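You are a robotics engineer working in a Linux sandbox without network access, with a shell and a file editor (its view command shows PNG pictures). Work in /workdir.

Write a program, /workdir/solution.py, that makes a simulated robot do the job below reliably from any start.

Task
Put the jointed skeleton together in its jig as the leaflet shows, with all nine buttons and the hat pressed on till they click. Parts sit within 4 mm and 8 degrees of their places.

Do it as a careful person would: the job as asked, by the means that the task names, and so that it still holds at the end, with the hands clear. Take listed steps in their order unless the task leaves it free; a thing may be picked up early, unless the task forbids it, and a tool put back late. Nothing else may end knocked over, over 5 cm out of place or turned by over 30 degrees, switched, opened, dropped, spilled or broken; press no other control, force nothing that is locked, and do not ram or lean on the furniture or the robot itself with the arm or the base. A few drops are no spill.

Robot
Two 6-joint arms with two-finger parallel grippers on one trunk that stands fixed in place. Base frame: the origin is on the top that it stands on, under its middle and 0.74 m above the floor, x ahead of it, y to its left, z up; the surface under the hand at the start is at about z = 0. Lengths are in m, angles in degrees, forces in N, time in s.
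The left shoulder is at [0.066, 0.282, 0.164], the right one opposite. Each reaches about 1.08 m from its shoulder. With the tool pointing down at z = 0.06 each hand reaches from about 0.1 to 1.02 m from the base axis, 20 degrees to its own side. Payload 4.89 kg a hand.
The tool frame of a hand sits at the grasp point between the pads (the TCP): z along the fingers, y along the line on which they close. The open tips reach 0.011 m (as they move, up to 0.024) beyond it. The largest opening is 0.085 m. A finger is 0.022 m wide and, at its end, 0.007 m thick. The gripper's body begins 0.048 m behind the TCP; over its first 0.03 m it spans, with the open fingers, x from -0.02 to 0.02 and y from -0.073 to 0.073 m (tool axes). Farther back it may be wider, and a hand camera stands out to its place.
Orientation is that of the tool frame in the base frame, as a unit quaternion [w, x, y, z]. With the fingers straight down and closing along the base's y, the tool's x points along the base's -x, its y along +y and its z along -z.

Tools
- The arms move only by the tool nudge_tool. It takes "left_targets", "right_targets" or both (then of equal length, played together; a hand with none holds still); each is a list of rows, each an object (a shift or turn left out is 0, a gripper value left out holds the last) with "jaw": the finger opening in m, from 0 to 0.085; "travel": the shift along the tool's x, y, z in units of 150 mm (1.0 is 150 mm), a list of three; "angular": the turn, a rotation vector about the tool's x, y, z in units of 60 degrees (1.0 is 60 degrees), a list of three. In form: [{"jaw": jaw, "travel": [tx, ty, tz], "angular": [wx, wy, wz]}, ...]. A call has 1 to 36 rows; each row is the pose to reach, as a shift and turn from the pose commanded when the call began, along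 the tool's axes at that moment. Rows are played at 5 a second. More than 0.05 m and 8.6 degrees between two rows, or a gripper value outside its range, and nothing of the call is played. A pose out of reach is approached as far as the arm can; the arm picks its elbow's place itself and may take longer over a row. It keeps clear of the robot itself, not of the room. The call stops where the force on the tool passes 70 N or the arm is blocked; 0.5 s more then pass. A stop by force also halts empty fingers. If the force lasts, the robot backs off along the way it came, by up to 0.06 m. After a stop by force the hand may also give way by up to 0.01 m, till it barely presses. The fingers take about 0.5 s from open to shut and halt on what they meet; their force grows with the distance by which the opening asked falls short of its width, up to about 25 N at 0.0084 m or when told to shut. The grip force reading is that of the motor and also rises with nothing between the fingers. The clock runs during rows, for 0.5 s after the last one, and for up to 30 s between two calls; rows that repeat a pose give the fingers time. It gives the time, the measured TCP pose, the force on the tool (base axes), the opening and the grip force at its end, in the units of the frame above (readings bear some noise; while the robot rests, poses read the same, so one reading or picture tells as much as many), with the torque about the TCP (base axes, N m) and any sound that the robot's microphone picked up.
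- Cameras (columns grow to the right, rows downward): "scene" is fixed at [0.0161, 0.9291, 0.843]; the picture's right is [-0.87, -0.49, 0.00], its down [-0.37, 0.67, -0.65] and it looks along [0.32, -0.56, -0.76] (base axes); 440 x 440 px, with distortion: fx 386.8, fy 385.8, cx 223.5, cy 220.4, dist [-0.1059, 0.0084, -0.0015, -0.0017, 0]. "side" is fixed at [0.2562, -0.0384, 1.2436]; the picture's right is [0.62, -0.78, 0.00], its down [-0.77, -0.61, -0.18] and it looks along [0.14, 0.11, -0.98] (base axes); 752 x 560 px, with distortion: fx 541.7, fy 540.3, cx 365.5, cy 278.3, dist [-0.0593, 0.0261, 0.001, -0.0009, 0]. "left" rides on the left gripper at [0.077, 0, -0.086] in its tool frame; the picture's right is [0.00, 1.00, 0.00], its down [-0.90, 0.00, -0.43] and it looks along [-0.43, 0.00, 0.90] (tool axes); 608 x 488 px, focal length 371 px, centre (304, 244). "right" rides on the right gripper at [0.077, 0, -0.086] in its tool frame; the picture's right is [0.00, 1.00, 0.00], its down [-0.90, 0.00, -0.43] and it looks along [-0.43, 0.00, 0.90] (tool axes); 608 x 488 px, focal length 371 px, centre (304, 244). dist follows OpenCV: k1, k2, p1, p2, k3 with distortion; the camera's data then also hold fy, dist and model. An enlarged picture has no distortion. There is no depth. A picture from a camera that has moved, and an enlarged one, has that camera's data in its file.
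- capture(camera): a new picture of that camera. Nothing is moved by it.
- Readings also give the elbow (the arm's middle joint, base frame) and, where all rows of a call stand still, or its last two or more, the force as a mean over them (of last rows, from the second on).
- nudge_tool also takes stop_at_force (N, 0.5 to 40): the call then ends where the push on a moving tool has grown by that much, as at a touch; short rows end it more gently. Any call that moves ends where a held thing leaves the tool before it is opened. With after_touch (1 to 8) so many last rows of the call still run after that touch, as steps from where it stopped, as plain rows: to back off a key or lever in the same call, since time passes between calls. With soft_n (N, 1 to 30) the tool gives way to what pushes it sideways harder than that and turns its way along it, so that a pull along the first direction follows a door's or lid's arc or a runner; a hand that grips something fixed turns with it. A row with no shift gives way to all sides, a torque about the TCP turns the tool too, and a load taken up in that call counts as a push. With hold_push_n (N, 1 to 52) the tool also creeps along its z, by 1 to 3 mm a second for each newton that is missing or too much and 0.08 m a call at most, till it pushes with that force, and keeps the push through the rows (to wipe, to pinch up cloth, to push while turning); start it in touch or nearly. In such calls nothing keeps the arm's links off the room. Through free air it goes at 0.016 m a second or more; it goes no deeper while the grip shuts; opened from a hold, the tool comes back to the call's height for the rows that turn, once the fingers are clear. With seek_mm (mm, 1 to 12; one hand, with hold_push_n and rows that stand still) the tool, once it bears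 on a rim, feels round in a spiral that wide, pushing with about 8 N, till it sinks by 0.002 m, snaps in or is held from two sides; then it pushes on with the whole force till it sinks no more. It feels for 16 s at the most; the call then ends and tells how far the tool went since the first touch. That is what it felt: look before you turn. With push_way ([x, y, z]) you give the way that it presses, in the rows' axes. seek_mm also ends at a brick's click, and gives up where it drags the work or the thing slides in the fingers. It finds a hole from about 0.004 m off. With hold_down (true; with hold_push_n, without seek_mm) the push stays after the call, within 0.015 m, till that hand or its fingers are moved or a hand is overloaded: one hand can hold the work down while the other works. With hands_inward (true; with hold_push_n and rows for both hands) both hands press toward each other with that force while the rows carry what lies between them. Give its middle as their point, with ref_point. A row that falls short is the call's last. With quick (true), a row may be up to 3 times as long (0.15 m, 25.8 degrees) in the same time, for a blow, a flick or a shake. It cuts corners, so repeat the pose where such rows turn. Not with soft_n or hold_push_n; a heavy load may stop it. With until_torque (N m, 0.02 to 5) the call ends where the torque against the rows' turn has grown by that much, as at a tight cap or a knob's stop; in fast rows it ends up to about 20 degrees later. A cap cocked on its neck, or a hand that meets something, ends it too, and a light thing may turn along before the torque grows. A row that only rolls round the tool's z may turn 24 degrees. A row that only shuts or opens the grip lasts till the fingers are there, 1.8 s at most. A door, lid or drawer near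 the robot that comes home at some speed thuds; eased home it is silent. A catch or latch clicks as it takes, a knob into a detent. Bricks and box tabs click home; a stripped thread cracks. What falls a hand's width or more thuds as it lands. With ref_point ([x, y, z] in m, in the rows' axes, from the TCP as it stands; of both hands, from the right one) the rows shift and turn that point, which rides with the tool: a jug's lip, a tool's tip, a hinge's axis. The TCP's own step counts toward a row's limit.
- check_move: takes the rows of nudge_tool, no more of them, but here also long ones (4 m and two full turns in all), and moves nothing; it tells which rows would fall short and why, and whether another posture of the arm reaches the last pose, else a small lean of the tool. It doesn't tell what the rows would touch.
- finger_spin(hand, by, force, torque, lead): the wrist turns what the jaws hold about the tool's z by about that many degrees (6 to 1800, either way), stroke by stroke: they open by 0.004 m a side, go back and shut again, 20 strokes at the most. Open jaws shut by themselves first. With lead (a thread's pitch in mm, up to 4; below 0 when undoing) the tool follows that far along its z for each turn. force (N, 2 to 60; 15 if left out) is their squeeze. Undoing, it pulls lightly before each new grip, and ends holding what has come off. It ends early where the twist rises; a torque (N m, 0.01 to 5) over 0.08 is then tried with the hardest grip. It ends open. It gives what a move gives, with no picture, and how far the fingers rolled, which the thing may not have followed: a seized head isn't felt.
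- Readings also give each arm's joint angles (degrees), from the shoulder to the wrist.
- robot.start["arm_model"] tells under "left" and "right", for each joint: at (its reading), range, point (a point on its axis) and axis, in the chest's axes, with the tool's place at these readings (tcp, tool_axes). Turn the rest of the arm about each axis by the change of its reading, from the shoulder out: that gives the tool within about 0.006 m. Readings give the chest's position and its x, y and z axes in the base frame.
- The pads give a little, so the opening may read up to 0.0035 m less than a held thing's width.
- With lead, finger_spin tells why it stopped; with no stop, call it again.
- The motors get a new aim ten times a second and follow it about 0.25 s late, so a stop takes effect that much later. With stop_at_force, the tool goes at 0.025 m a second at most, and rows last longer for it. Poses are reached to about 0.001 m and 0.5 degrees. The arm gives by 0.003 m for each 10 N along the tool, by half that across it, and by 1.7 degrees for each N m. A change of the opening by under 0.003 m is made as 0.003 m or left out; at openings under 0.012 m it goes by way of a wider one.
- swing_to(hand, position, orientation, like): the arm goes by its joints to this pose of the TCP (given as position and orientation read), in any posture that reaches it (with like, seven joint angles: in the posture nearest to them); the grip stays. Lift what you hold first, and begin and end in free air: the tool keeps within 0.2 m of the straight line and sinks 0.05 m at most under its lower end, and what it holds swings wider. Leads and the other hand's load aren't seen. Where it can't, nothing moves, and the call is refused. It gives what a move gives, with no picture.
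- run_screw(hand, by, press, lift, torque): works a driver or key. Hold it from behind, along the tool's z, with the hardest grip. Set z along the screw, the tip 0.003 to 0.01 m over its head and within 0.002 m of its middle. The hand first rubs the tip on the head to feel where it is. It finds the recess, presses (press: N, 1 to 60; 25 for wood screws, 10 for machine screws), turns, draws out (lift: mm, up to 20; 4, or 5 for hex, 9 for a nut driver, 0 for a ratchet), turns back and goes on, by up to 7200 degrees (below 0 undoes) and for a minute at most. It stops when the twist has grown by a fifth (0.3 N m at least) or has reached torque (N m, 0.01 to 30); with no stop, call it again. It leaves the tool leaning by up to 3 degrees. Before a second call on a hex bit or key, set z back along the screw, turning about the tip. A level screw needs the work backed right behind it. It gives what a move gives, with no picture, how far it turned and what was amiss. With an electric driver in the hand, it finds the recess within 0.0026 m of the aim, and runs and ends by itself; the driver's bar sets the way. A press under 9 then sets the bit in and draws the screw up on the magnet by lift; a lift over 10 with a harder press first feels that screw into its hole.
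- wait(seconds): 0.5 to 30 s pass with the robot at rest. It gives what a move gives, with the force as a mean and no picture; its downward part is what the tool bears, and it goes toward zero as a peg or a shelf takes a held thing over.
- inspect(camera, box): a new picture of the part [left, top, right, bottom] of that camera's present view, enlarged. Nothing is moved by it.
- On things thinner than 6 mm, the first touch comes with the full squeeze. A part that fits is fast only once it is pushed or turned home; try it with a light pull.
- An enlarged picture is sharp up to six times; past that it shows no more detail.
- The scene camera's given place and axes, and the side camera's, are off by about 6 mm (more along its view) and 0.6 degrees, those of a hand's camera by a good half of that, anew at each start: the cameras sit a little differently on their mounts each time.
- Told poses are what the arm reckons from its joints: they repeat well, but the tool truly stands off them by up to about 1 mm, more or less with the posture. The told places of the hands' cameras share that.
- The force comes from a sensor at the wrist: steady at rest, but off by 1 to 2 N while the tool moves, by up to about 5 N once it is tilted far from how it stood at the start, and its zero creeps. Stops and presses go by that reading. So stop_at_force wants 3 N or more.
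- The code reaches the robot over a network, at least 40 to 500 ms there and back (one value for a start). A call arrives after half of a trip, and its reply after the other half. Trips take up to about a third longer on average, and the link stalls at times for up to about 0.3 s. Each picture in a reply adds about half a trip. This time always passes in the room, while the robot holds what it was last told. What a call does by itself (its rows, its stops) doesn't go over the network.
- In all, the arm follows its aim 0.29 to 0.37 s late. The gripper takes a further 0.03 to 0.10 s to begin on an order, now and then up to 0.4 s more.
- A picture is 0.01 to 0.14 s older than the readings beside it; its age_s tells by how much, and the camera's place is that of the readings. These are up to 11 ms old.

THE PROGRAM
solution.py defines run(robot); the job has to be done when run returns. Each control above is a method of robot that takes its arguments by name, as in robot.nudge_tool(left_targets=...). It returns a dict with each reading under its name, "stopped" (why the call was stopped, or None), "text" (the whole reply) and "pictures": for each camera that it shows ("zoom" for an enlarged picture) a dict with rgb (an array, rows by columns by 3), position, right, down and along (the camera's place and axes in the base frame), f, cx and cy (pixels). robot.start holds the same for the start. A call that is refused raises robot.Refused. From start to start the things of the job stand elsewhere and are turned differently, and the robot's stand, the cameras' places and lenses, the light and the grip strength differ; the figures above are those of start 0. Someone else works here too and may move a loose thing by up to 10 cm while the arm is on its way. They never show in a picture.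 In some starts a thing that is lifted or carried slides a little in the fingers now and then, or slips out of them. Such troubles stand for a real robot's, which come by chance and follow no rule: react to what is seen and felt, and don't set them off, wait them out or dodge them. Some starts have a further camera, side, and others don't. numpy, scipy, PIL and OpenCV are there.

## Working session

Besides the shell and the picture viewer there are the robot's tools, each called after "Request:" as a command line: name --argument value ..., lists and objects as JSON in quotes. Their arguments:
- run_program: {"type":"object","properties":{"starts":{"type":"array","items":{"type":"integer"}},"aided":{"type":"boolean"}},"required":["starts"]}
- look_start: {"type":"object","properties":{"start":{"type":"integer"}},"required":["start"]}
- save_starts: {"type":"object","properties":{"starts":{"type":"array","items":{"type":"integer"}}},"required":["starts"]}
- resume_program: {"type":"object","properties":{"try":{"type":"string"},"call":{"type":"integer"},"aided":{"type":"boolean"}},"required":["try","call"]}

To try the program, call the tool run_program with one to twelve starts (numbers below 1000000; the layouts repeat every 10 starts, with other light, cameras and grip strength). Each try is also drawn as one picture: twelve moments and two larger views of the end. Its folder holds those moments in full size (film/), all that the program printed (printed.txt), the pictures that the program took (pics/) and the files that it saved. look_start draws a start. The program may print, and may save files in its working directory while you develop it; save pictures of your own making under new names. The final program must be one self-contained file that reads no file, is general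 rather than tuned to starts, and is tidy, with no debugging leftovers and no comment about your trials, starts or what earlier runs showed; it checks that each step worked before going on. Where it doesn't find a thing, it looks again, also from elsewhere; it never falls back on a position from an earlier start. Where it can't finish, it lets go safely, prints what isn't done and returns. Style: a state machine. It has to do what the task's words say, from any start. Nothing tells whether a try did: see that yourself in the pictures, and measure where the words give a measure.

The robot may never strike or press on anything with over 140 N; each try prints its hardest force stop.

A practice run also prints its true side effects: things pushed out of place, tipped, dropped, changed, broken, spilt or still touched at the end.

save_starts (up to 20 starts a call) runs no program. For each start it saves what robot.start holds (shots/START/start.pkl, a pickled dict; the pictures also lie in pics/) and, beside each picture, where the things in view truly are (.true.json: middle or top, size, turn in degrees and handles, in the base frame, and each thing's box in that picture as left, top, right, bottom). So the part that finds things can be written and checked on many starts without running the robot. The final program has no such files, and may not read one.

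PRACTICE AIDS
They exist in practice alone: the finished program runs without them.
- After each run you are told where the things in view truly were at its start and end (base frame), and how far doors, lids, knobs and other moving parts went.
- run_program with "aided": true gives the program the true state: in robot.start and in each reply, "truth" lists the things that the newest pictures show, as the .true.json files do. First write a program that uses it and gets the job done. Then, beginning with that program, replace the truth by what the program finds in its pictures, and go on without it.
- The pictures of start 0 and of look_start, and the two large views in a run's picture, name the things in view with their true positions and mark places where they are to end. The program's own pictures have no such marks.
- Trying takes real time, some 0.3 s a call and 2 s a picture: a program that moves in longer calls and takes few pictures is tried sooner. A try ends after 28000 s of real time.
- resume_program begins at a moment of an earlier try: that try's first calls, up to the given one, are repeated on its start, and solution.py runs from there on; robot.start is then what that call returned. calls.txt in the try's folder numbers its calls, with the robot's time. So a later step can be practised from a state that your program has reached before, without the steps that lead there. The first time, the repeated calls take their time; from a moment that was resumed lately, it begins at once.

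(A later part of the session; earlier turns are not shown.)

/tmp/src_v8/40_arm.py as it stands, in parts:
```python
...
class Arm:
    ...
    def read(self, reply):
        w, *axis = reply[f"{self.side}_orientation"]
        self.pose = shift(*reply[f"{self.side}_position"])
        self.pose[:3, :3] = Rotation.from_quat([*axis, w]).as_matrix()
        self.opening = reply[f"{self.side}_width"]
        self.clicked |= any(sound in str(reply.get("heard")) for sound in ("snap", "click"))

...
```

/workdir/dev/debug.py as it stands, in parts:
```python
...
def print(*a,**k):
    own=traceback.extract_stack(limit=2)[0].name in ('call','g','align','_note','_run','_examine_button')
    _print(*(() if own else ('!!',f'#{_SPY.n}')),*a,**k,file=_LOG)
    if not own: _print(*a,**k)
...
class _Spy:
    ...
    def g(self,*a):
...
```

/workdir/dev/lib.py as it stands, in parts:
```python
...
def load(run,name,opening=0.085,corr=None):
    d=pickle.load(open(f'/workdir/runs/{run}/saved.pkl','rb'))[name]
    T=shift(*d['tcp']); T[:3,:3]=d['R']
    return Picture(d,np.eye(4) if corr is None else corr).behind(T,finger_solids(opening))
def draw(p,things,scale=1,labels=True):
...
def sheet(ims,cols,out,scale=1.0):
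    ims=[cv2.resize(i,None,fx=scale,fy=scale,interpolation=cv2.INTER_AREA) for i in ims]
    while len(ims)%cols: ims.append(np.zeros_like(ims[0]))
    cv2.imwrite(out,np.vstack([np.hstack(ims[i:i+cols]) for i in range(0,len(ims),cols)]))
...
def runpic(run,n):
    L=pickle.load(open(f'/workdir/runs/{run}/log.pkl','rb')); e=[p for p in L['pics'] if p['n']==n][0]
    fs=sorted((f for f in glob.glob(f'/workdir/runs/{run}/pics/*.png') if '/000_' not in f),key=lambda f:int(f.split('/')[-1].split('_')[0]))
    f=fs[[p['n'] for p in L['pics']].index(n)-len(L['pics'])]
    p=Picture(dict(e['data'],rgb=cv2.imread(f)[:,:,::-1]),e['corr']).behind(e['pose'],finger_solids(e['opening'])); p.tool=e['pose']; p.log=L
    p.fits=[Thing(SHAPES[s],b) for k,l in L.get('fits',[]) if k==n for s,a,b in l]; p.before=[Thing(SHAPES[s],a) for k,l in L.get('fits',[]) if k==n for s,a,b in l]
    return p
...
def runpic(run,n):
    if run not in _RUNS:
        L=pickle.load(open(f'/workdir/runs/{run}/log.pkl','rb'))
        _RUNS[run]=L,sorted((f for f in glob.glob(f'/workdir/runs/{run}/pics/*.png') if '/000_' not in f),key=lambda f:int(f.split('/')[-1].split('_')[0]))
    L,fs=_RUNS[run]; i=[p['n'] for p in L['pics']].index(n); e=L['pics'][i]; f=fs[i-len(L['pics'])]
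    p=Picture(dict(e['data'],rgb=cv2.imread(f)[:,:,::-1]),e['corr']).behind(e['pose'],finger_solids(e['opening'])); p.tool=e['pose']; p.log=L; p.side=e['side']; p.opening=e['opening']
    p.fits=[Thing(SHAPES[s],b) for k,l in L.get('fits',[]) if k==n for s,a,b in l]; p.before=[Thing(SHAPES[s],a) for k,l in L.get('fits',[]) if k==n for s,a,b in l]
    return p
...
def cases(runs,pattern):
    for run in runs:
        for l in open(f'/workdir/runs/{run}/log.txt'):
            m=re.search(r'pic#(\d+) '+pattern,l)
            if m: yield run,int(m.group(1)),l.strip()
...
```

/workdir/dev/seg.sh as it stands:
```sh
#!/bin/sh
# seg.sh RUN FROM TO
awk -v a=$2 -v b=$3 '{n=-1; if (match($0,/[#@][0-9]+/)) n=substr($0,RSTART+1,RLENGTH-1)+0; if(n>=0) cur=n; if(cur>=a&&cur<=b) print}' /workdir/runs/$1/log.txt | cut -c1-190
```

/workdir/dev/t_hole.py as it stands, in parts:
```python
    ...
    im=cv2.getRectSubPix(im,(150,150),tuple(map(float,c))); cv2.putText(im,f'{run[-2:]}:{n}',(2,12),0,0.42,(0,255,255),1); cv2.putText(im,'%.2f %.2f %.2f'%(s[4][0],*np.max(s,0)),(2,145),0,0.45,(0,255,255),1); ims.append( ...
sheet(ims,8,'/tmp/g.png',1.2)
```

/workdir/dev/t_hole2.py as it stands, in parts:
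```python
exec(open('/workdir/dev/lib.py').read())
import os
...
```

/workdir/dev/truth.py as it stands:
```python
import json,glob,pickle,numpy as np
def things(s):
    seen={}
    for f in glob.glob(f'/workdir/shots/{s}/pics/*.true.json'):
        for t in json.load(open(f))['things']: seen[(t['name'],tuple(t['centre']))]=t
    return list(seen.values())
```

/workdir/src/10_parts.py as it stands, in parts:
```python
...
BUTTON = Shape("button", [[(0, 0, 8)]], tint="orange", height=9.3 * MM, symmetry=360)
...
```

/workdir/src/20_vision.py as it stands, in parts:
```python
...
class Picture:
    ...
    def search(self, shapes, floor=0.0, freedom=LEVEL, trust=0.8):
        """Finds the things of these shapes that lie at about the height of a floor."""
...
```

Request:
run_program --starts '[50,51,52,53,54,55,56,57,58,59]'

```text
start 50: the program ran to its end; ended at 1966 s after 1335 calls; force stops 0; side effects: none; picture: runs/042_start50/film.png
truly, at the start (base frame, m): rib cage middle [0.269, 0.396, 0.011], turned -6.0 degrees; forearm bone middle [0.138, 0.618, 0.011], turned 120.0 degrees; shin bone middle [0.584, 0.629, 0.011], turned -100.0 degrees; forearm bone middle [0.328, -0.19, 0.011], turned 125.0 degrees; shin bone middle [0.445, -0.187, 0.011], turned -165.0 degrees; skull middle [0.105, -0.23, 0.007], turned -104.0 degrees; upper arm bone middle [0.34, 0.672, 0.004], turned 147.0 degrees; thigh bone middle [0.605, 0.53, 0.004], turned 122.0 degrees; upper arm bone middle [0.666, -0.343, 0.004], turned 1.0 degrees; thigh bone middle [0.639, -0.139, 0.004], turned -11.0 degrees; orange button middle [0.39, 0.371, 0.006], turned 164.0 degrees; orange button middle [0.427, 0.415, 0.006], turned 71.0 degrees; orange button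 middle [0.592, 0.46, 0.006], turned 11.0 degrees; orange button middle [0.449, 0.513, 0.006], turned -9.0 degrees; orange button middle [0.472, -0.414, 0.006], turned -11.0 degrees; orange button middle [0.272, -0.347, 0.006], turned -72.0 degrees
truly, at the end (base frame, m): rib cage middle [0.346, 0.128, 0.02], turned 0.0 degrees; forearm bone middle [0.449, 0.092, 0.02], turned 14.0 degrees; shin bone middle [0.286, -0.046, 0.02], turned 5.0 degrees; forearm bone middle [0.245, 0.091, 0.02], turned -8.0 degrees; shin bone middle [0.404, -0.047, 0.02], turned -6.0 degrees; skull middle [0.346, 0.226, 0.024], turned 0.0 degrees; upper arm bone middle [0.275, 0.149, 0.021], turned 132.0 degrees; thigh bone middle [0.386, 0.027, 0.021], turned 17.0 degrees; upper arm bone middle [0.416, 0.149, 0.021], turned 48.0 degrees; thigh bone middle [0.305, 0.027, 0.021], turned -17.0 degrees; orange button middle [0.25, 0.127, 0.031], turned 174.0 degrees; orange button middle [0.346, 0.193, 0.031], turned 42.0 degrees; orange button middle [0.373, 0.066, 0.031], turned -113.0 degrees; orange button middle [0.293, -0.011, 0.031], turned 45.0 degrees; orange button middle [0.3, 0.171, 0.031], turned 48.0 degrees; orange button middle [0.317, 0.066, 0.031], turned -44.0 degrees
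right thigh: the part doesn't go down on its seat
neck button: PRACTICE DROP
left shoulder button: PRACTICE DROP
left shoulder button: the part doesn't lie right in the fingers
right shoulder button: PRACTICE DROP
left elbow button: PRACTICE DROP
right elbow button: stopped in row 4 (right hand): the held thing left the tool; the commanded pose is now the measured one
left hip button: PRACTICE DROP
right hip button: PRACTICE DROP
left knee button: PRACTICE DROP
hat: the part doesn't go down on its seat
The skeleton is put together.

start 51: the program ran to its end; ended at 1517 s after 1069 calls; force stops 0; side effects: none; picture: runs/042_start51/film.png
truly, at the start (base frame, m): rib cage middle [0.194, 0.204, 0.011], turned 55.0 degrees; forearm bone middle [0.199, 0.431, 0.011], turned 47.0 degrees; shin bone middle [0.277, 0.343, 0.011], turned -81.0 degrees; forearm bone middle [0.307, -0.435, 0.011], turned 142.0 degrees; shin bone middle [0.62, -0.597, 0.011], turned -66.0 degrees; skull middle [0.498, -0.711, 0.007], turned -130.0 degrees; upper arm bone middle [0.403, 0.339, 0.004], turned 65.0 degrees; thigh bone middle [0.378, 0.214, 0.004], turned -137.0 degrees; upper arm bone middle [0.298, -0.715, 0.004], turned -65.0 degrees; thigh bone middle [0.57, -0.491, 0.004], turned -37.0 degrees; orange button middle [0.665, 0.193, 0.006], turned -120.0 degrees; orange button middle [0.459, 0.154, 0.006], turned 43.0 degrees; orange button middle [0.297, 0.422, 0.006], turned -138.0 degrees; orange button middle [0.451, 0.193, 0.006], turned -168.0 degrees; orange button middle [0.427, -0.465, 0.006], turned -142.0 degrees; orange button middle [0.146, -0.484, 0.006], turned 142.0 degrees
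truly, at the end (base frame, m): rib cage middle [0.294, -0.121, 0.02], turned 0.0 degrees; forearm bone middle [0.398, -0.158, 0.02], turned 14.0 degrees; shin bone middle [0.237, -0.297, 0.02], turned 6.0 degrees; forearm bone middle [0.194, -0.158, 0.02], turned -8.0 degrees; shin bone middle [0.353, -0.297, 0.02], turned -6.0 degrees; skull middle [0.295, -0.023, 0.024], turned -2.0 degrees; upper arm bone middle [0.365, -0.1, 0.021], turned 48.0 degrees; thigh bone middle [0.335, -0.222, 0.021], turned -163.0 degrees; upper arm bone middle [0.224, -0.1, 0.021], turned 132.0 degrees; thigh bone middle [0.255, -0.223, 0.021], turned -16.0 degrees; orange button middle [0.323, -0.183, 0.031], turned -51.0 degrees; orange button middle [0.34, -0.078, 0.031], turned 43.0 degrees; orange button middle [0.389, -0.123, 0.031], turned -168.0 degrees; orange button middle [0.199, -0.122, 0.031], turned -170.0 degrees; orange button middle [0.267, -0.183, 0.031], turned -148.0 degrees; orange button middle [0.347, -0.262, 0.031], turned -90.0 degrees
left upper arm: the part doesn't go down on its seat
neck button: PRACTICE DROP
right shoulder button: PRACTICE DROP
left elbow button: the part is no longer where it was
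left elbow button: PRACTICE DROP
right hip button: PRACTICE DROP
right hip button: stopped in row 8 (left hand): the held thing left the tool; the commanded pose is now the measured one
left knee button: PRACTICE DROP
right knee button: PRACTICE DROP
right knee button: stopped in row 5 (left hand): the held thing left the tool; the commanded pose is now the measured one
The skeleton is put together.

start 52: the program ran to its end; ended at 2115 s after 1469 calls; force stops 0; side effects: none; picture: runs/042_start52/film.png
truly, at the start (base frame, m): rib cage middle [0.238, 0.418, 0.011], turned 112.0 degrees; forearm bone middle [0.565, 0.362, 0.011], turned 147.0 degrees; shin bone middle [0.486, 0.533, 0.011], turned -122.0 degrees; forearm bone middle [0.599, -0.44, 0.011], turned -6.0 degrees; shin bone middle [0.248, -0.247, 0.011], turned 83.0 degrees; skull middle [0.168, -0.099, 0.007], turned 138.0 degrees; upper arm bone middle [0.233, 0.629, 0.004], turned -158.0 degrees; thigh bone middle [0.45, 0.403, 0.004], turned 143.0 degrees; upper arm bone middle [0.502, -0.045, 0.004], turned 173.0 degrees; thigh bone middle [0.59, -0.349, 0.004], turned 99.0 degrees; orange button middle [0.6, 0.452, 0.006], turned 163.0 degrees; orange button middle [0.355, 0.601, 0.006], turned -14.0 degrees; orange button middle [0.353, 0.538, 0.006], turned -155.0 degrees; orange button middle [0.367, 0.398, 0.006], turned 118.0 degrees; orange button middle [0.475, -0.293, 0.006], turned -151.0 degrees; orange button middle [0.238, -0.299, 0.006], turned 10.0 degrees
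truly, at the end (base frame, m): rib cage middle [0.346, 0.129, 0.02], turned 0.0 degrees; forearm bone middle [0.448, 0.094, 0.02], turned 12.0 degrees; shin bone middle [0.286, -0.046, 0.02], turned 6.0 degrees; forearm bone middle [0.245, 0.092, 0.02], turned -9.0 degrees; shin bone middle [0.403, -0.046, 0.02], turned -6.0 degrees; skull middle [0.346, 0.227, 0.024], turned 0.0 degrees; upper arm bone middle [0.275, 0.15, 0.021], turned 132.0 degrees; thigh bone middle [0.305, 0.028, 0.021], turned 163.0 degrees; upper arm bone middle [0.416, 0.151, 0.021], turned -132.0 degrees; thigh bone middle [0.385, 0.028, 0.021], turned -163.0 degrees; orange button middle [0.373, 0.068, 0.031], turned 3.0 degrees; orange button middle [0.25, 0.128, 0.031], turned -104.0 degrees; orange button middle [0.3, 0.173, 0.031], turned 145.0 degrees; orange button middle [0.441, 0.129, 0.031], turned 1.0 degrees; orange button middle [0.346, 0.195, 0.031], turned -92.0 degrees; orange button middle [0.317, 0.068, 0.031], turned 41.0 degrees
right forearm: the fingers didn't close on the part
neck button: PRACTICE DROP
left shoulder button: PRACTICE DROP
right shoulder button: PRACTICE DROP
right shoulder button: the fingers didn't close on the part
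right shoulder button: the fingers met something on the way down
right shoulder button: stopped in row 3 (right hand): the held thing left the tool; the commanded pose is now the measured one
right shoulder button: stopped in row 3 (right hand): the held thing left the tool; the commanded pose is now the measured one
left elbow button: the right arm fell short
right elbow button: PRACTICE DROP
right hip button: PRACTICE DROP
left knee button: the right arm fell short
left knee button: the right arm fell short
left knee button: the right arm fell short
left knee button: stopped in row 5 (right hand): the held thing left the tool; the commanded pose is now the measured one
Not done: left knee button, right knee button, hat.

start 53: the program ran to its end; ended at 1340 s after 881 calls; force stops 0; side effects: none; picture: runs/042_start53/film.png
truly, at the start (base frame, m): rib cage middle [0.073, 0.272, 0.011], turned 73.0 degrees; forearm bone middle [0.392, 0.367, 0.011], turned 143.0 degrees; shin bone middle [0.216, 0.465, 0.011], turned -63.0 degrees; forearm bone middle [0.29, -0.264, 0.011], turned 1.0 degrees; shin bone middle [0.444, -0.493, 0.011], turned -138.0 degrees; skull middle [0.177, -0.249, 0.007], turned 158.0 degrees; upper arm bone middle [0.422, 0.566, 0.004], turned -81.0 degrees; thigh bone middle [0.615, 0.481, 0.004], turned 24.0 degrees; upper arm bone middle [0.464, -0.225, 0.004], turned -24.0 degrees; thigh bone middle [0.441, -0.384, 0.004], turned 108.0 degrees; orange button middle [0.487, 0.311, 0.006], turned -154.0 degrees; orange button middle [0.662, 0.301, 0.006], turned 15.0 degrees; orange button middle [0.474, 0.201, 0.006], turned -60.0 degrees; orange button middle [0.248, 0.385, 0.006], turned 131.0 degrees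; orange button middle [0.439, 0.083, 0.006], turned 99.0 degrees; orange button middle [0.304, -0.188, 0.006], turned 149.0 degrees
truly, at the end (base frame, m): rib cage middle [0.295, 0.079, 0.02], turned 0.0 degrees; forearm bone middle [0.399, 0.042, 0.02], turned 13.0 degrees; shin bone middle [0.237, -0.096, 0.02], turned 6.0 degrees; forearm bone middle [0.195, 0.043, 0.02], turned -8.0 degrees; shin bone middle [0.353, -0.095, 0.02], turned -6.0 degrees; skull middle [0.296, 0.178, 0.024], turned 0.0 degrees; upper arm bone middle [0.366, 0.1, 0.021], turned -133.0 degrees; thigh bone middle [0.255, -0.022, 0.021], turned -16.0 degrees; upper arm bone middle [0.225, 0.101, 0.021], turned -48.0 degrees; thigh bone middle [0.334, -0.022, 0.021], turned -163.0 degrees; orange button middle [0.295, 0.145, 0.031], turned 175.0 degrees; orange button middle [0.243, -0.061, 0.031], turned -46.0 degrees; orange button middle [0.249, 0.123, 0.031], turned -90.0 degrees; orange button middle [0.39, 0.077, 0.031], turned -159.0 degrees; orange button middle [0.266, 0.018, 0.031], turned 98.0 degrees; orange button middle [0.341, 0.122, 0.031], turned 178.0 degrees
left upper arm: the part doesn't go down on its seat
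right elbow button: PRACTICE DROP
right hip button: PRACTICE DROP
right knee button: PRACTICE DROP
The skeleton is put together.

start 54: the program ran to its end; ended at 1805 s after 1173 calls; force stops 0; side effects: none; picture: runs/042_start54/film.png
truly, at the start (base frame, m): rib cage middle [0.27, 0.407, 0.011], turned -108.0 degrees; forearm bone middle [0.39, 0.622, 0.011], turned 117.0 degrees; shin bone middle [0.243, 0.562, 0.011], turned -169.0 degrees; forearm bone middle [0.584, -0.156, 0.011], turned -64.0 degrees; shin bone middle [0.459, -0.314, 0.011], turned 162.0 degrees; skull middle [0.223, -0.248, 0.007], turned -120.0 degrees; upper arm bone middle [0.583, 0.436, 0.004], turned 152.0 degrees; thigh bone middle [0.453, 0.407, 0.004], turned -31.0 degrees; upper arm bone middle [0.158, -0.069, 0.004], turned -98.0 degrees; thigh bone middle [0.359, -0.181, 0.004], turned -66.0 degrees; orange button middle [0.514, 0.508, 0.006], turned -107.0 degrees; orange button middle [0.498, 0.171, 0.006], turned -143.0 degrees; orange button middle [0.421, 0.558, 0.006], turned 73.0 degrees; orange button middle [0.523, 0.351, 0.006], turned -175.0 degrees; orange button middle [0.519, -0.024, 0.006], turned 49.0 degrees; orange button middle [0.446, -0.163, 0.006], turned 49.0 degrees
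truly, at the end (base frame, m): rib cage middle [0.344, 0.128, 0.02], turned 0.0 degrees; forearm bone middle [0.244, 0.091, 0.02], turned -8.0 degrees; shin bone middle [0.287, -0.047, 0.02], turned 6.0 degrees; forearm bone middle [0.449, 0.093, 0.02], turned 13.0 degrees; shin bone middle [0.404, -0.046, 0.02], turned -5.0 degrees; skull middle [0.345, 0.226, 0.024], turned 0.0 degrees; upper arm bone middle [0.274, 0.149, 0.021], turned 132.0 degrees; thigh bone middle [0.305, 0.027, 0.021], turned -16.0 degrees; upper arm bone middle [0.416, 0.15, 0.021], turned -130.0 degrees; thigh bone middle [0.384, 0.027, 0.021], turned 17.0 degrees; orange button middle [0.344, 0.193, 0.031], turned -137.0 degrees; orange button middle [0.39, 0.171, 0.031], turned -144.0 degrees; orange button middle [0.293, -0.012, 0.031], turned -38.0 degrees; orange button middle [0.298, 0.172, 0.031], turned 167.0 degrees; orange button middle [0.25, 0.127, 0.031], turned 66.0 degrees; orange button middle [0.394, 0.107, 0.015], turned 1.0 degrees
rib cage: stopped in row 18 (right hand): the held thing left the tool; the commanded pose is now the measured one
neck button: PRACTICE DROP
left shoulder button: PRACTICE DROP
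right shoulder button: PRACTICE DROP
right shoulder button: the fingers met something on the way down
left elbow button: PRACTICE DROP
right elbow button: PRACTICE DROP
left knee button: PRACTICE DROP
right knee button: PRACTICE DROP
Not done: right knee button, hat.

start 55: the program ran to its end; ended at 1488 s after 989 calls; force stops 0; side effects: none; picture: runs/042_start55/film.png
truly, at the start (base frame, m): rib cage middle [0.243, 0.457, 0.011], turned 150.0 degrees; forearm bone middle [0.622, 0.404, 0.011], turned 45.0 degrees; shin bone middle [0.639, 0.582, 0.011], turned -173.0 degrees; forearm bone middle [0.093, -0.269, 0.011], turned -49.0 degrees; shin bone middle [0.299, -0.36, 0.011], turned -75.0 degrees; skull middle [0.295, -0.238, 0.007], turned -37.0 degrees; upper arm bone middle [0.179, 0.643, 0.004], turned 148.0 degrees; thigh bone middle [0.481, 0.535, 0.004], turned 152.0 degrees; upper arm bone middle [0.282, -0.444, 0.004], turned -55.0 degrees; thigh bone middle [0.464, -0.217, 0.004], turned 172.0 degrees; orange button middle [0.397, 0.485, 0.006], turned -23.0 degrees; orange button middle [0.357, 0.524, 0.006], turned -82.0 degrees; orange button middle [0.449, 0.68, 0.006], turned 119.0 degrees; orange button middle [0.498, 0.363, 0.006], turned -57.0 degrees; orange button middle [0.532, -0.26, 0.006], turned -35.0 degrees; orange button middle [0.431, -0.342, 0.006], turned -168.0 degrees
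truly, at the end (base frame, m): rib cage middle [0.346, 0.128, 0.02], turned 0.0 degrees; forearm bone middle [0.246, 0.092, 0.02], turned -8.0 degrees; shin bone middle [0.286, -0.046, 0.02], turned 6.0 degrees; forearm bone middle [0.449, 0.092, 0.02], turned 14.0 degrees; shin bone middle [0.404, -0.046, 0.02], turned -6.0 degrees; skull middle [0.345, 0.226, 0.024], turned 1.0 degrees; upper arm bone middle [0.276, 0.149, 0.021], turned -48.0 degrees; thigh bone middle [0.306, 0.027, 0.021], turned 162.0 degrees; upper arm bone middle [0.416, 0.15, 0.021], turned 48.0 degrees; thigh bone middle [0.386, 0.028, 0.021], turned -163.0 degrees; orange button middle [0.441, 0.127, 0.031], turned -83.0 degrees; orange button middle [0.178, -0.093, 0.006], turned -140.0 degrees; orange button middle [0.374, 0.067, 0.031], turned -164.0 degrees; orange button middle [0.318, 0.066, 0.031], turned -117.0 degrees; orange button middle [0.392, 0.172, 0.031], turned 25.0 degrees; orange button middle [0.346, 0.194, 0.031], turned -108.0 degrees
skull: the part doesn't lie right in the fingers
left shoulder button: PRACTICE DROP
right elbow button: PRACTICE DROP
right hip button: PRACTICE DROP
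left knee button: PRACTICE DROP
Not done: left knee button, right knee button, hat.

start 56: the program ran to its end; ended at 1874 s after 1212 calls; force stops 0; side effects: none; picture: runs/042_start56/film.png
truly, at the start (base frame, m): rib cage middle [0.216, 0.405, 0.011], turned 99.0 degrees; forearm bone middle [0.248, 0.626, 0.011], turned 161.0 degrees; shin bone middle [0.482, 0.48, 0.011], turned -81.0 degrees; forearm bone middle [0.292, -0.192, 0.011], turned -11.0 degrees; shin bone middle [0.504, -0.402, 0.011], turned 23.0 degrees; skull middle [0.568, -0.193, 0.007], turned -63.0 degrees; upper arm bone middle [0.489, 0.572, 0.004], turned 10.0 degrees; thigh bone middle [0.449, 0.382, 0.004], turned 27.0 degrees; upper arm bone middle [0.546, -0.273, 0.004], turned 77.0 degrees; thigh bone middle [0.404, -0.211, 0.004], turned 174.0 degrees; orange button middle [0.381, 0.382, 0.006], turned 44.0 degrees; orange button middle [0.541, 0.414, 0.006], turned -92.0 degrees; orange button middle [0.666, 0.496, 0.006], turned -164.0 degrees; orange button middle [0.613, 0.457, 0.006], turned 98.0 degrees; orange button middle [0.502, -0.323, 0.006], turned -140.0 degrees; orange button middle [0.365, -0.483, 0.006], turned 162.0 degrees
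truly, at the end (base frame, m): rib cage middle [0.346, 0.128, 0.02], turned 0.0 degrees; forearm bone middle [0.448, 0.091, 0.02], turned 14.0 degrees; shin bone middle [0.287, -0.047, 0.02], turned 5.0 degrees; forearm bone middle [0.245, 0.091, 0.02], turned -8.0 degrees; shin bone middle [0.403, -0.047, 0.02], turned -6.0 degrees; skull middle [0.345, 0.226, 0.024], turned 1.0 degrees; upper arm bone middle [0.416, 0.149, 0.021], turned -133.0 degrees; thigh bone middle [0.306, 0.027, 0.021], turned -17.0 degrees; upper arm bone middle [0.275, 0.149, 0.021], turned 132.0 degrees; thigh bone middle [0.385, 0.027, 0.021], turned -164.0 degrees; orange button middle [0.294, -0.012, 0.031], turned 55.0 degrees; orange button middle [0.346, 0.194, 0.031], turned -122.0 degrees; orange button middle [0.318, 0.066, 0.031], turned 99.0 degrees; orange button middle [0.397, -0.012, 0.031], turned 142.0 degrees; orange button middle [0.25, 0.127, 0.031], turned -112.0 degrees; orange button middle [0.44, 0.126, 0.031], turned 7.0 degrees
rib cage: the part doesn't lie right in the fingers
neck button: PRACTICE DROP
right shoulder button: PRACTICE DROP
right shoulder button: stopped in row 5 (left hand): the held thing left the tool; the commanded pose is now the measured one
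right elbow button: PRACTICE DROP
left hip button: stopped in row 11 (left hand): the arm was blocked (arm near the other arm); the commanded pose is now the measured one
right hip button: the fingers didn't close on the part
right hip button: stopped in row 9 (left hand): the arm was blocked (arm near the other arm); the commanded pose is now the measured one
left knee button: PRACTICE DROP
right knee button: PRACTICE DROP
The skeleton is put together.

start 57: the program ran to its end; ended at 1078 s after 749 calls; force stops 0; side effects: none; picture: runs/042_start57/film.png
truly, at the start (base frame, m): rib cage middle [0.311, 0.555, 0.011], turned 42.0 degrees; forearm bone middle [0.434, 0.395, 0.011], turned -74.0 degrees; shin bone middle [0.62, 0.569, 0.011], turned -82.0 degrees; forearm bone middle [0.313, -0.232, 0.011], turned 1.0 degrees; shin bone middle [0.647, -0.24, 0.011], turned -162.0 degrees; skull middle [0.154, -0.053, 0.007], turned 100.0 degrees; upper arm bone middle [0.449, 0.502, 0.004], turned 160.0 degrees; thigh bone middle [0.527, 0.551, 0.004], turned -15.0 degrees; upper arm bone middle [0.334, -0.408, 0.004], turned 0.0 degrees; thigh bone middle [0.507, -0.318, 0.004], turned 142.0 degrees; orange button middle [0.51, 0.233, 0.006], turned -150.0 degrees; orange button middle [0.198, 0.389, 0.006], turned 3.0 degrees; orange button middle [0.683, 0.367, 0.006], turned 80.0 degrees; orange button middle [0.59, 0.484, 0.006], turned -131.0 degrees; orange button middle [0.521, -0.433, 0.006], turned 58.0 degrees; orange button middle [0.412, -0.292, 0.006], turned -170.0 degrees
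truly, at the end (base frame, m): rib cage middle [0.344, 0.128, 0.02], turned 0.0 degrees; forearm bone middle [0.244, 0.092, 0.02], turned -7.0 degrees; shin bone middle [0.287, -0.046, 0.02], turned 6.0 degrees; forearm bone middle [0.448, 0.093, 0.02], turned 14.0 degrees; shin bone middle [0.404, -0.046, 0.02], turned -6.0 degrees; skull middle [0.345, 0.226, 0.024], turned -2.0 degrees; upper arm bone middle [0.415, 0.149, 0.021], turned 49.0 degrees; thigh bone middle [0.305, 0.027, 0.021], turned -16.0 degrees; upper arm bone middle [0.274, 0.149, 0.021], turned 132.0 degrees; thigh bone middle [0.385, 0.028, 0.021], turned -162.0 degrees; orange button middle [0.344, 0.193, 0.031], turned -120.0 degrees; orange button middle [0.294, -0.012, 0.031], turned -28.0 degrees; orange button middle [0.298, 0.171, 0.031], turned -161.0 degrees; orange button middle [0.372, 0.066, 0.031], turned 119.0 degrees; orange button middle [0.316, 0.066, 0.031], turned 63.0 degrees; orange button middle [0.249, 0.128, 0.031], turned -8.0 degrees
neck button: PRACTICE DROP
left elbow button: PRACTICE DROP
left hip button: PRACTICE DROP
The skeleton is put together.

start 58: the program ran to its end; ended at 1164 s after 797 calls; force stops 0; side effects: none; picture: runs/042_start58/film.png
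truly, at the start (base frame, m): rib cage middle [0.362, 0.426, 0.011], turned -91.0 degrees; forearm bone middle [0.49, 0.635, 0.011], turned 93.0 degrees; shin bone middle [0.218, 0.523, 0.011], turned -50.0 degrees; forearm bone middle [0.118, -0.099, 0.011], turned -65.0 degrees; shin bone middle [0.276, -0.395, 0.011], turned 57.0 degrees; skull middle [0.447, -0.163, 0.007], turned -29.0 degrees; upper arm bone middle [0.645, 0.468, 0.004], turned 47.0 degrees; thigh bone middle [0.486, 0.342, 0.004], turned 13.0 degrees; upper arm bone middle [0.503, -0.297, 0.004], turned -67.0 degrees; thigh bone middle [0.612, -0.432, 0.004], turned -129.0 degrees; orange button middle [0.506, 0.196, 0.006], turned -67.0 degrees; orange button middle [0.163, 0.383, 0.006], turned 88.0 degrees; orange button middle [0.309, 0.554, 0.006], turned 3.0 degrees; orange button middle [0.517, 0.423, 0.006], turned 39.0 degrees; orange button middle [0.645, -0.319, 0.006], turned -82.0 degrees; orange button middle [0.516, 0.0, 0.006], turned -122.0 degrees
truly, at the end (base frame, m): rib cage middle [0.345, 0.129, 0.02], turned 0.0 degrees; forearm bone middle [0.244, 0.091, 0.02], turned -9.0 degrees; shin bone middle [0.286, -0.046, 0.02], turned 6.0 degrees; forearm bone middle [0.449, 0.093, 0.02], turned 14.0 degrees; shin bone middle [0.404, -0.046, 0.02], turned -6.0 degrees; skull middle [0.345, 0.227, 0.024], turned -1.0 degrees; upper arm bone middle [0.274, 0.149, 0.021], turned -47.0 degrees; thigh bone middle [0.305, 0.028, 0.021], turned -17.0 degrees; upper arm bone middle [0.415, 0.15, 0.021], turned 48.0 degrees; thigh bone middle [0.385, 0.028, 0.021], turned -162.0 degrees; orange button middle [0.44, 0.128, 0.031], turned -67.0 degrees; orange button middle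 [0.398, -0.011, 0.031], turned 29.0 degrees; orange button middle [0.373, 0.067, 0.031], turned -53.0 degrees; orange button middle [0.317, 0.067, 0.031], turned -23.0 degrees; orange button middle [0.39, 0.172, 0.031], turned -22.0 degrees; orange button middle [0.25, 0.126, 0.031], turned -94.0 degrees
right shoulder button: PRACTICE DROP
left elbow button: PRACTICE DROP
left hip button: PRACTICE DROP
left knee button: PRACTICE DROP
right knee button: PRACTICE DROP
The skeleton is put together.

start 59: the program ran to its end; ended at 1553 s after 948 calls; force stops 0; side effects: none; picture: runs/042_start59/film.png
truly, at the start (base frame, m): rib cage middle [0.272, 0.412, 0.011], turned -13.0 degrees; forearm bone middle [0.513, 0.17, 0.011], turned 17.0 degrees; shin bone middle [0.669, 0.352, 0.011], turned -157.0 degrees; forearm bone middle [0.599, -0.348, 0.011], turned -35.0 degrees; shin bone middle [0.654, -0.463, 0.011], turned -72.0 degrees; skull middle [0.392, -0.211, 0.007], turned -89.0 degrees; upper arm bone middle [0.581, 0.41, 0.004], turned 35.0 degrees; thigh bone middle [0.561, 0.327, 0.004], turned 87.0 degrees; upper arm bone middle [0.291, -0.284, 0.004], turned 162.0 degrees; thigh bone middle [0.39, -0.367, 0.004], turned 97.0 degrees; orange button middle [0.49, 0.423, 0.006], turned -22.0 degrees; orange button middle [0.427, 0.34, 0.006], turned -67.0 degrees; orange button middle [0.612, 0.488, 0.006], turned 78.0 degrees; orange button middle [0.467, 0.481, 0.006], turned -135.0 degrees; orange button middle [0.174, -0.242, 0.006], turned 5.0 degrees; orange button middle [0.454, -0.297, 0.006], turned 4.0 degrees
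truly, at the end (base frame, m): rib cage middle [0.345, 0.078, 0.02], turned 0.0 degrees; forearm bone middle [0.448, 0.043, 0.02], turned 15.0 degrees; shin bone middle [0.286, -0.096, 0.02], turned 6.0 degrees; forearm bone middle [0.244, 0.043, 0.02], turned -8.0 degrees; shin bone middle [0.403, -0.096, 0.02], turned -6.0 degrees; skull middle [0.345, 0.177, 0.024], turned -2.0 degrees; upper arm bone middle [0.274, 0.1, 0.021], turned -49.0 degrees; thigh bone middle [0.385, -0.022, 0.021], turned 17.0 degrees; upper arm bone middle [0.415, 0.1, 0.021], turned -132.0 degrees; thigh bone middle [0.305, -0.022, 0.021], turned 163.0 degrees; orange button middle [0.299, 0.122, 0.031], turned -86.0 degrees; orange button middle [0.292, -0.061, 0.031], turned -38.0 degrees; orange button middle [0.391, 0.122, 0.031], turned 53.0 degrees; orange button middle [0.345, 0.144, 0.031], turned 165.0 degrees; orange button middle [0.373, 0.017, 0.031], turned 34.0 degrees; orange button middle [0.439, 0.078, 0.031], turned 63.0 degrees
neck button: PRACTICE DROP
left shoulder button: PRACTICE DROP
right shoulder button: PRACTICE DROP
right elbow button: PRACTICE DROP
left hip button: PRACTICE DROP
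left knee button: PRACTICE DROP
right knee button: PRACTICE DROP
The skeleton is put together.
```

```bash
cd /workdir && cat > dev/brief.sh <<'E'
#!/bin/sh
# brief.sh RUN FROM TO
/workdir/dev/seg.sh $1 $2 $3 | grep -E "PRACTICE|BUTTON ->|^!!|^\[|turn_over|set_aside|search|make_room|out of reach|check:" | sed -e 's/PRACTICE DROP/DROP <<<<<<</' -e 's/np.True_/T/;s/np.False_/F/;s/True/T/;s/False/F/;s/ t0.0//;s/toppled button/TOP/;s/upturned button/UP/;s/idle=60.0 //' -e 's/^\[[0-9.]*s @\([0-9]*\) [0-9]*s\] [a-z ]*: /  @\1 /' -e 's/; the commanded.*//' | cut -c1-125 | awk '{k=$0; sub(/pic#[0-9]+/,"",k); if(k~/BUTTON/&&k==last) next; if(k~/BUTTON/) last=k; print}'
E
chmod +x dev/brief.sh; grep -n "^!!" runs/042_start52/log.txt | cut -c1-90 | tail -16; dev/brief.sh 042_start52 1130 1469
```

```text
36:!! #132 right forearm: the fingers didn't close on the part
175:!! #378 neck button: PRACTICE DROP
207:!! #449 left shoulder button: PRACTICE DROP
308:!! #678 right shoulder button: PRACTICE DROP
320:!! #703 right shoulder button: the fingers didn't close on the part
330:!! #729 right shoulder button: the fingers met something on the way down
341:!! #759 right shoulder button: stopped in row 3 (right hand): the held thing left the 
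354:!! #791 right shoulder button: stopped in row 3 (right hand): the held thing left the 
380:!! #847 left elbow button: the right arm fell short
417:!! #919 right elbow button: PRACTICE DROP
485:!! #1088 right hip button: PRACTICE DROP
524:!! #1191 left knee button: the right arm fell short
552:!! #1246 left knee button: the right arm fell short
580:!! #1302 left knee button: the right arm fell short
608:!! #1356 left knee button: stopped in row 5 (right hand): the held thing left the tool
650:!! #1469 Not done: left knee button, right knee button, hat.
  @1130 right at (498.1,-181.5,-0.0 y0.0) offers=3 lean=0 w=16 cost=1.5
  @1154 right at (318.3,362.7,-0.0 y-0.0) offers=3 lean=0 w=16 idle=160.0 cost=1.8
    pic#1164 BUTTON -> ('TOP', '(319.6,360.2,1.0 y-40.0)', T)
  @1166 left at (319.6,360.2,1.0 y-40.0) offers=3 lean=30 w=16 cost=2.1 ASKEW
    pic#1174 BUTTON -> ('TOP', '(319.6,360.2,1.0 y140.0)', T)
  @1174 right at (319.6,360.2,1.0 y140.0) offers=3 lean=30 w=16 idle=105.0 cost=2.3 ASKEW
    #1191 right hand out of reach, approached as far as the arm can: row 2 (row 2: the arm would meet the other arm; short by
!! #1191 left knee button: the right arm fell short
  #1193 make_room -> recover
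  #1195 recover -> set_aside
  #1201 set_aside -> choose
    #1202 check: 16 rows: left hand would fall short: row 11, 12, 13, 14, 15, 16 (row 11: the arm would meet the other arm; s
    #1203 check: 17 rows: left hand would fall short: row 12, 13, 14, 15, 16, 17 (row 12: the arm would meet the other arm; s
    #1204 check: 17 rows: left hand would fall short: row 12, 13, 14, 15, 16, 17 (row 12: the arm would meet the other arm; s
    #1205 check: 18 rows: left hand would fall short: row 13, 14, 15, 16, 17, 18 (row 13: the arm would meet the other arm; s
    #1206 check: 17 rows: left hand would fall short: row 12, 13, 14, 15, 16, 17 (row 12: the arm would meet the other arm; s
    #1207 check: 17 rows: left hand would fall short: row 12, 13, 14, 15, 16, 17 (row 12: the arm would meet the other arm; s
    #1208 check: 21 rows: left hand would fall short: row 15, 16, 17, 18, 19, 20, 21 (row 15: the arm would meet the other ar
    #1209 check: 21 rows: left hand would fall short: row 15, 16, 17, 18, 19, 20, 21 (row 15: the arm would meet the other ar
    #1210 check: 18 rows: left hand would fall short: row 13, 14, 15, 16, 17, 18 (row 13: the arm would meet the other arm; s
    #1211 check: 22 rows: left hand would fall short: row 16, 17, 18, 19, 20, 21, 22 (row 16: the arm would meet the other ar
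    #1212 check: 17 rows: left hand would fall short: row 11, 12, 13, 14, 15, 16, 17 (row 11: the arm would meet the other ar
    #1213 check: 17 rows: left hand would fall short: row 11, 12, 13, 14, 15, 16, 17 (row 11: the arm would meet the other ar
  @1222 right at (320.0,360.0,0.0 y140.0) offers=3 lean=30 w=16 idle=105.0 cost=4.3
    pic#1232 BUTTON -> ('TOP', '(320.2,360.9,2.0 y140.0)', T)
  @1234 right at (320.2,360.9,2.0 y140.0) offers=3 lean=30 w=16 idle=105.0 cost=4.3 ASKEW
    #1246 right hand out of reach, approached as far as the arm can: row 3 (row 3: the arm would meet the other arm; short by
!! #1246 left knee button: the right arm fell short
  #1248 make_room -> recover
  #1250 recover -> set_aside
  #1256 set_aside -> choose
    #1257 check: 16 rows: left hand would fall short: row 11, 12, 13, 14, 15, 16 (row 11: the arm would meet the other arm; s
    #1258 check: 17 rows: left hand would fall short: row 12, 13, 14, 15, 16, 17 (row 12: the arm would meet the other arm; s
    #1259 check: 17 rows: left hand would fall short: row 12, 13, 14, 15, 16, 17 (row 12: the arm would meet the other arm; s
    #1260 check: 18 rows: left hand would fall short: row 13, 14, 15, 16, 17, 18 (row 13: the arm would meet the other arm; s
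    #1261 check: 17 rows: left hand would fall short: row 12, 13, 14, 15, 16, 17 (row 12: the arm would meet the other arm; s
    #1262 check: 17 rows: left hand would fall short: row 12, 13, 14, 15, 16, 17 (row 12: the arm would meet the other arm; s
    #1263 check: 21 rows: left hand would fall short: row 15, 16, 17, 18, 19, 20, 21 (row 15: the arm would meet the other ar
    #1264 check: 21 rows: left hand would fall short: row 15, 16, 17, 18, 19, 20, 21 (row 15: the arm would meet the other ar
    #1265 check: 18 rows: left hand would fall short: row 13, 14, 15, 16, 17, 18 (row 13: the arm would meet the other arm; s
    #1266 check: 22 rows: left hand would fall short: row 16, 17, 18, 19, 20, 21, 22 (row 16: the arm would meet the other ar
    #1267 check: 17 rows: left hand would fall short: row 11, 12, 13, 14, 15, 16, 17 (row 11: the arm would meet the other ar
    #1268 check: 17 rows: left hand would fall short: row 11, 12, 13, 14, 15, 16, 17 (row 11: the arm would meet the other ar
  @1278 right at (320.0,360.0,0.0 y140.4) offers=3 lean=30 w=16 idle=105.0 cost=4.2
    pic#1288 BUTTON -> ('TOP', '(320.4,360.2,1.0 y140.0)', T)
  @1290 right at (320.4,360.2,1.0 y140.0) offers=3 lean=30 w=16 idle=105.0 cost=4.3 ASKEW
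    #1302 right hand out of reach, approached as far as the arm can: row 2 (row 2: the arm would meet the other arm; short by
!! #1302 left knee button: the right arm fell short
  #1304 make_room -> recover
  #1306 recover -> set_aside
  #1312 set_aside -> choose
    #1313 check: 16 rows: left hand would fall short: row 11, 12, 13, 14, 15, 16 (row 11: the arm would meet the other arm; s
    #1314 check: 17 rows: left hand would fall short: row 12, 13, 14, 15, 16, 17 (row 12: the arm would meet the other arm; s
    #1315 check: 17 rows: left hand would fall short: row 12, 13, 14, 15, 16, 17 (row 12: the arm would meet the other arm; s
    #1316 check: 17 rows: left hand would fall short: row 12, 13, 14, 15, 16, 17 (row 12: the arm would meet the other arm; s
    #1317 check: 17 rows: left hand would fall short: row 12, 13, 14, 15, 16, 17 (row 12: the arm would meet the other arm; s
    #1318 check: 17 rows: left hand would fall short: row 12, 13, 14, 15, 16, 17 (row 12: the arm would meet the other arm; s
    #1319 check: 21 rows: left hand would fall short: row 15, 16, 17, 18, 19, 20, 21 (row 15: the arm would meet the other ar
    #1320 check: 21 rows: left hand would fall short: row 15, 16, 17, 18, 19, 20, 21 (row 15: the arm would meet the other ar
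    #1321 check: 18 rows: left hand would fall short: row 13, 14, 15, 16, 17, 18 (row 13: the arm would meet the other arm; s
    #1322 check: 21 rows: left hand would fall short: row 15, 16, 17, 18, 19, 20, 21 (row 15: the arm would meet the other ar
    #1323 check: 17 rows: left hand would fall short: row 11, 12, 13, 14, 15, 16, 17 (row 11: the arm would meet the other ar
    #1324 check: 17 rows: left hand would fall short: row 11, 12, 13, 14, 15, 16, 17 (row 11: the arm would meet the other ar
  @1333 right at (320.0,360.0,0.0 y139.8) offers=3 lean=30 w=16 idle=105.0 cost=4.3
    pic#1343 BUTTON -> ('TOP', '(320.1,360.2,2.1 y140.0)', T)
  @1345 right at (320.1,360.2,2.1 y140.0) offers=3 lean=30 w=16 idle=105.0 cost=4.3 ASKEW
!! #1356 left knee button: stopped in row 5 (right hand): the held thing left the tool
    #1360 check: 7 rows: left hand would fall short: row 1, 2, 3, 4, 5, 6, 7 (row 1: the arm would meet the other arm; short 
    #1361 check: 11 rows: left hand would fall short: row 4, 5, 6, 7, 8, 9, 10, 11 (row 4: the arm would meet the other arm; 
    #1362 check: 11 rows: left hand would fall short: row 4, 5, 6, 7, 8, 9, 10, 11 (row 4: the arm would meet the other arm; 
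    #1363 check: 8 rows: left hand would fall short: row 2, 3, 4, 5, 6, 7, 8 (row 2: the arm would meet the other arm; short 
    #1364 check: 8 rows: left hand would fall short: row 2, 3, 4, 5, 6, 7, 8 (row 2: the arm would meet the other arm; short 
    #1365 check: 12 rows: left hand would fall short: row 5, 6, 7, 8, 9, 10, 11, 12 (row 5: the arm would meet the other arm;
    #1366 check: 8 rows: left hand would fall short: row 1, 2, 3, 4, 5, 6, 7, 8 (row 1: the arm would meet the other arm; sho
    #1367 check: 8 rows: left hand would fall short: row 1, 2, 3, 4, 5, 6, 7, 8 (row 1: the arm would meet the other arm; sho
    #1368 check: 17 rows: left hand would fall short: row 8, 9, 10, 11, 12, 13, 14, 15, 16, 17 (row 8: the arm would meet the
    #1369 check: 17 rows: left hand would fall short: row 8, 9, 10, 11, 12, 13, 14, 15, 16, 17 (row 8: the arm would meet the
    #1370 check: 17 rows: left hand would fall short: row 8, 9, 10, 11, 12, 13, 14, 15, 16, 17 (row 8: the arm would meet the
    #1371 check: 8 rows: left hand would fall short: row 2, 3, 4, 5, 6, 7, 8 (row 2: the arm would meet the other arm; short 
  @1386 left at (282.4,332.1,8.6 y-0.4 t11.3) offers=0 lean=0 w=16 cost=11.2 ASKEW
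    pic#1397 BUTTON -> ('TOP', '(283.9,334.8,0.8 y-90.0)', T)
  @1399 right at (283.9,334.8,0.8 y-90.0) offers=0 lean=0 w=12 idle=160.0 cost=12.9 ASKEW
  #1417 set_aside -> choose
  @1417 left at (320.0,390.0,0.0 y-90.2) offers=3 lean=30 w=16 cost=3.2
    pic#1429 BUTTON -> ('TOP', '(319.6,390.7,0.9 y-90.0)', T)
  @1431 left at (319.6,390.7,0.9 y-90.0) offers=3 lean=30 w=16 cost=2.2 ASKEW
    pic#1434 BUTTON -> ('TOP', '(319.6,390.7,0.9 y90.0)', T)
  @1434 left at (319.6,390.7,0.9 y90.0) offers=0 lean=15 w=16 cost=10.9 ASKEW
  #1450 set_aside -> choose
  @1450 right at (320.0,360.0,0.0 y90.0) offers=3 lean=30 w=16 idle=160.0 cost=7.7
    pic#1462 BUTTON -> ('TOP', '(320.6,361.9,0.4 y90.0)', T)
!! #1469 Not done: left knee button, right knee button, hat.
```

```bash
cd /workdir && for s in 54 55; do n=$(grep "PRACTICE" runs/042_start$s/log.txt | tail -1 | sed 's/!! #\([0-9]*\).*/\1/'); echo == $s; dev/brief.sh 042_start$s $n 2000 | head -22; done
```

```text
== 54
!! #1163 right knee button: DROP <<<<<<<
!! #1173 Not done: right knee button, hat.
== 55
!! #799 left knee button: DROP <<<<<<<
  @806 left at (130.3,-70.9,-0.0 y-0.0) offers=3 lean=0 w=16 cost=2.5
    pic#814 BUTTON -> ('UP', '(130.1,-69.8,2.3 y15.0)', T)
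  @816 left at (130.1,-69.8,2.3 y15.0) offers=0 lean=0 w=16 cost=10.5 ASKEW
  #833 set_aside -> choose
  @833 left at (170.0,-60.0,0.0 y15.0) offers=3 lean=30 w=16 cost=1.4
    pic#841 BUTTON -> ('UP', '(169.0,-59.6,2.7 y15.0)', T)
  @843 left at (169.0,-59.6,2.7 y15.0) offers=3 lean=30 w=16 cost=1.4 ASKEW
  #857 turn_over -> look_nearby
  @860 left at (160.1,-59.9,21.3 y-0.1 t11.1) offers=0 lean=0 w=16 cost=9.5 ASKEW
    pic#868 BUTTON -> ('TOP', '(167.5,-58.0,1.4 y-70.0)', T)
  @870 left at (167.5,-58.0,1.4 y-70.0) offers=3 lean=30 w=16 cost=2.1 ASKEW
  #887 turn_over -> look_nearby
  @890 left at (171.0,-61.3,0.0 y-0.0) offers=3 lean=0 w=16 cost=1.5
    pic#898 BUTTON -> ('UP', '(170.5,-61.3,1.6 y30.0)', T)
  @900 left at (170.5,-61.3,1.6 y30.0) offers=0 lean=0 w=16 cost=9.5 ASKEW
  #917 set_aside -> choose
  @917 left at (170.0,-90.0,0.0 y30.0) offers=3 lean=30 w=16 cost=4.3
    pic#925 BUTTON -> ('UP', '(169.0,-90.9,1.8 y30.0)', T)
  @927 left at (169.0,-90.9,1.8 y30.0) offers=3 lean=30 w=16 cost=4.5 ASKEW
  #944 turn_over -> look_nearby
  @947 left at (164.9,-92.7,5.7 y-0.2 t5.7) offers=0 lean=0 w=16 cost=9.5 ASKEW
```

```bash
cd /workdir && dev/brief.sh 042_start54 990 1173 | grep -v check: | head -50; grep -c "turn_over" runs/042_start5*/log.txt | tr '\n' ' '
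```

```text
  #1000 turn_over -> look_nearby
  @1003 right at (528.7,121.2,-0.0 y-0.0) offers=3 lean=0 w=16 cost=0.8
    pic#1011 BUTTON -> ('UP', '(528.8,120.8,3.2 y105.0)', T)
  @1013 right at (528.8,120.8,3.2 y105.0) offers=3 lean=30 w=16 cost=0.7 ASKEW
  #1028 turn_over -> look_nearby
  @1031 right at (532.7,116.4,2.7 y0.6 t19.1) offers=0 lean=0 w=16 cost=9.1 ASKEW
    pic#1040 BUTTON -> ('TOP', '(530.4,117.8,0.8 y60.0)', T)
  @1042 right at (530.4,117.8,0.8 y60.0) offers=3 lean=30 w=16 cost=1.1 ASKEW
  #1058 turn_over -> look_nearby
  @1061 right at (528.0,123.2,-0.1 y-0.0) offers=3 lean=0 w=16 cost=0.8
    pic#1069 BUTTON -> ('UP', '(528.0,122.7,2.3 y105.0)', T)
  @1071 right at (528.0,122.7,2.3 y105.0) offers=3 lean=30 w=16 cost=0.7 ASKEW
  #1086 turn_over -> look_nearby
  @1089 right at (534.9,121.0,2.5 y1.3 t16.6) offers=0 lean=0 w=16 cost=9.0 ASKEW
    pic#1098 BUTTON -> ('TOP', '(532.1,122.1,1.7 y60.0)', T)
  @1100 right at (532.1,122.1,1.7 y60.0) offers=3 lean=30 w=16 cost=1.1 ASKEW
    pic#1103 BUTTON -> ('TOP', '(532.1,122.1,1.7 y-120.0)', T)
  @1103 right at (532.1,122.1,1.7 y-120.0) offers=0 lean=0 w=16 cost=10.0 ASKEW
  #1120 set_aside -> choose
  @1120 right at (440.0,360.0,0.0 y-119.9) offers=3 lean=30 w=16 cost=2.4
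    pic#1127 BUTTON -> ('TOP', '(440.0,360.1,0.2 y-120.0)', T)
  @1129 right at (440.0,360.1,0.2 y-120.0) offers=3 lean=30 w=16 cost=2.4 ASKEW
  #1148 turn_over -> look_nearby
  @1151 right at (440.3,361.0,-0.0 y0.0) offers=3 lean=0 w=16 cost=1.9
!! #1163 right knee button: DROP <<<<<<<
!! #1173 Not done: right knee button, hat.
runs/042_start50/log.txt:8 runs/042_start51/log.txt:3 runs/042_start52/log.txt:6 runs/042_start53/log.txt:2 runs/042_start54/log.txt:9 runs/042_start55/log.txt:7 runs/042_start56/log.txt:10 runs/042_start57/log.txt:1 runs/042_start58/log.txt:0 runs/042_start59/log.txt:2 
```

```bash
cd /workdir && cat > dev/t_turns.py <<'E'
exec(open('/workdir/dev/lib.py').read())
import os
ims=[]
for r in sorted(glob.glob(f'/workdir/runs/{sys.argv[1]}_start*')):
    run=os.path.basename(r); lines=open(r+'/log.txt').read().split('\n')
    for i,l in enumerate(lines):
        if 'turn_over ->' not in l: continue
        before=next(x for x in lines[i::-1] if 'BUTTON ->' in x); n=int(re.search(r'pic#(\d+)',before).group(1))
        plan=next(x for x in lines[i::-1] if x.startswith('['))
        after=next((x for x in lines[i+1:] if 'BUTTON ->' in x or 'sight/' in x or '!!' in x),'')
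        k=lambda x:'TOP' if 'toppled' in x else 'UP' if 'upturned' in x else 'ok' if 'sight' in x or "'button'" in x else x[:40]
        grasp=next(x for x in lines[i::-1] if '[6]' in x or '[3]' in x and False); gi=lines.index(grasp)
        print(run[-2:],n,k(before),'->',k(after),lines[gi+1].strip()[:12],re.search(r'w=[\d.]+',lines[i-1]).group(0) if 'w=' in lines[i-1] else '')
        if k(before)=='TOP' and k(after)!='ok':
            L=pickle.load(open(r+'/log.pkl','rb')); n=max(p['n'] for p in L['pics'] if p['n']<=n)
            p=runpic(run,n); im=cv2.resize(draw(p,[],labels=False),(608,488))[124:364,184:424].copy(); cv2.putText(im,f'{run[-2:]}:{n} {k(after)}',(2,14),0,0.5,(0,255,255),1); ims.append(im)
if ims: sheet(ims,min(6,len(ims)),'/tmp/g.png')
E
python3 dev/t_turns.py 042 | column -c 200
```

```text
bash: column: command not found
Exception ignored on flushing sys.stdout:
BrokenPipeError: [Errno 32] Broken pipe
```

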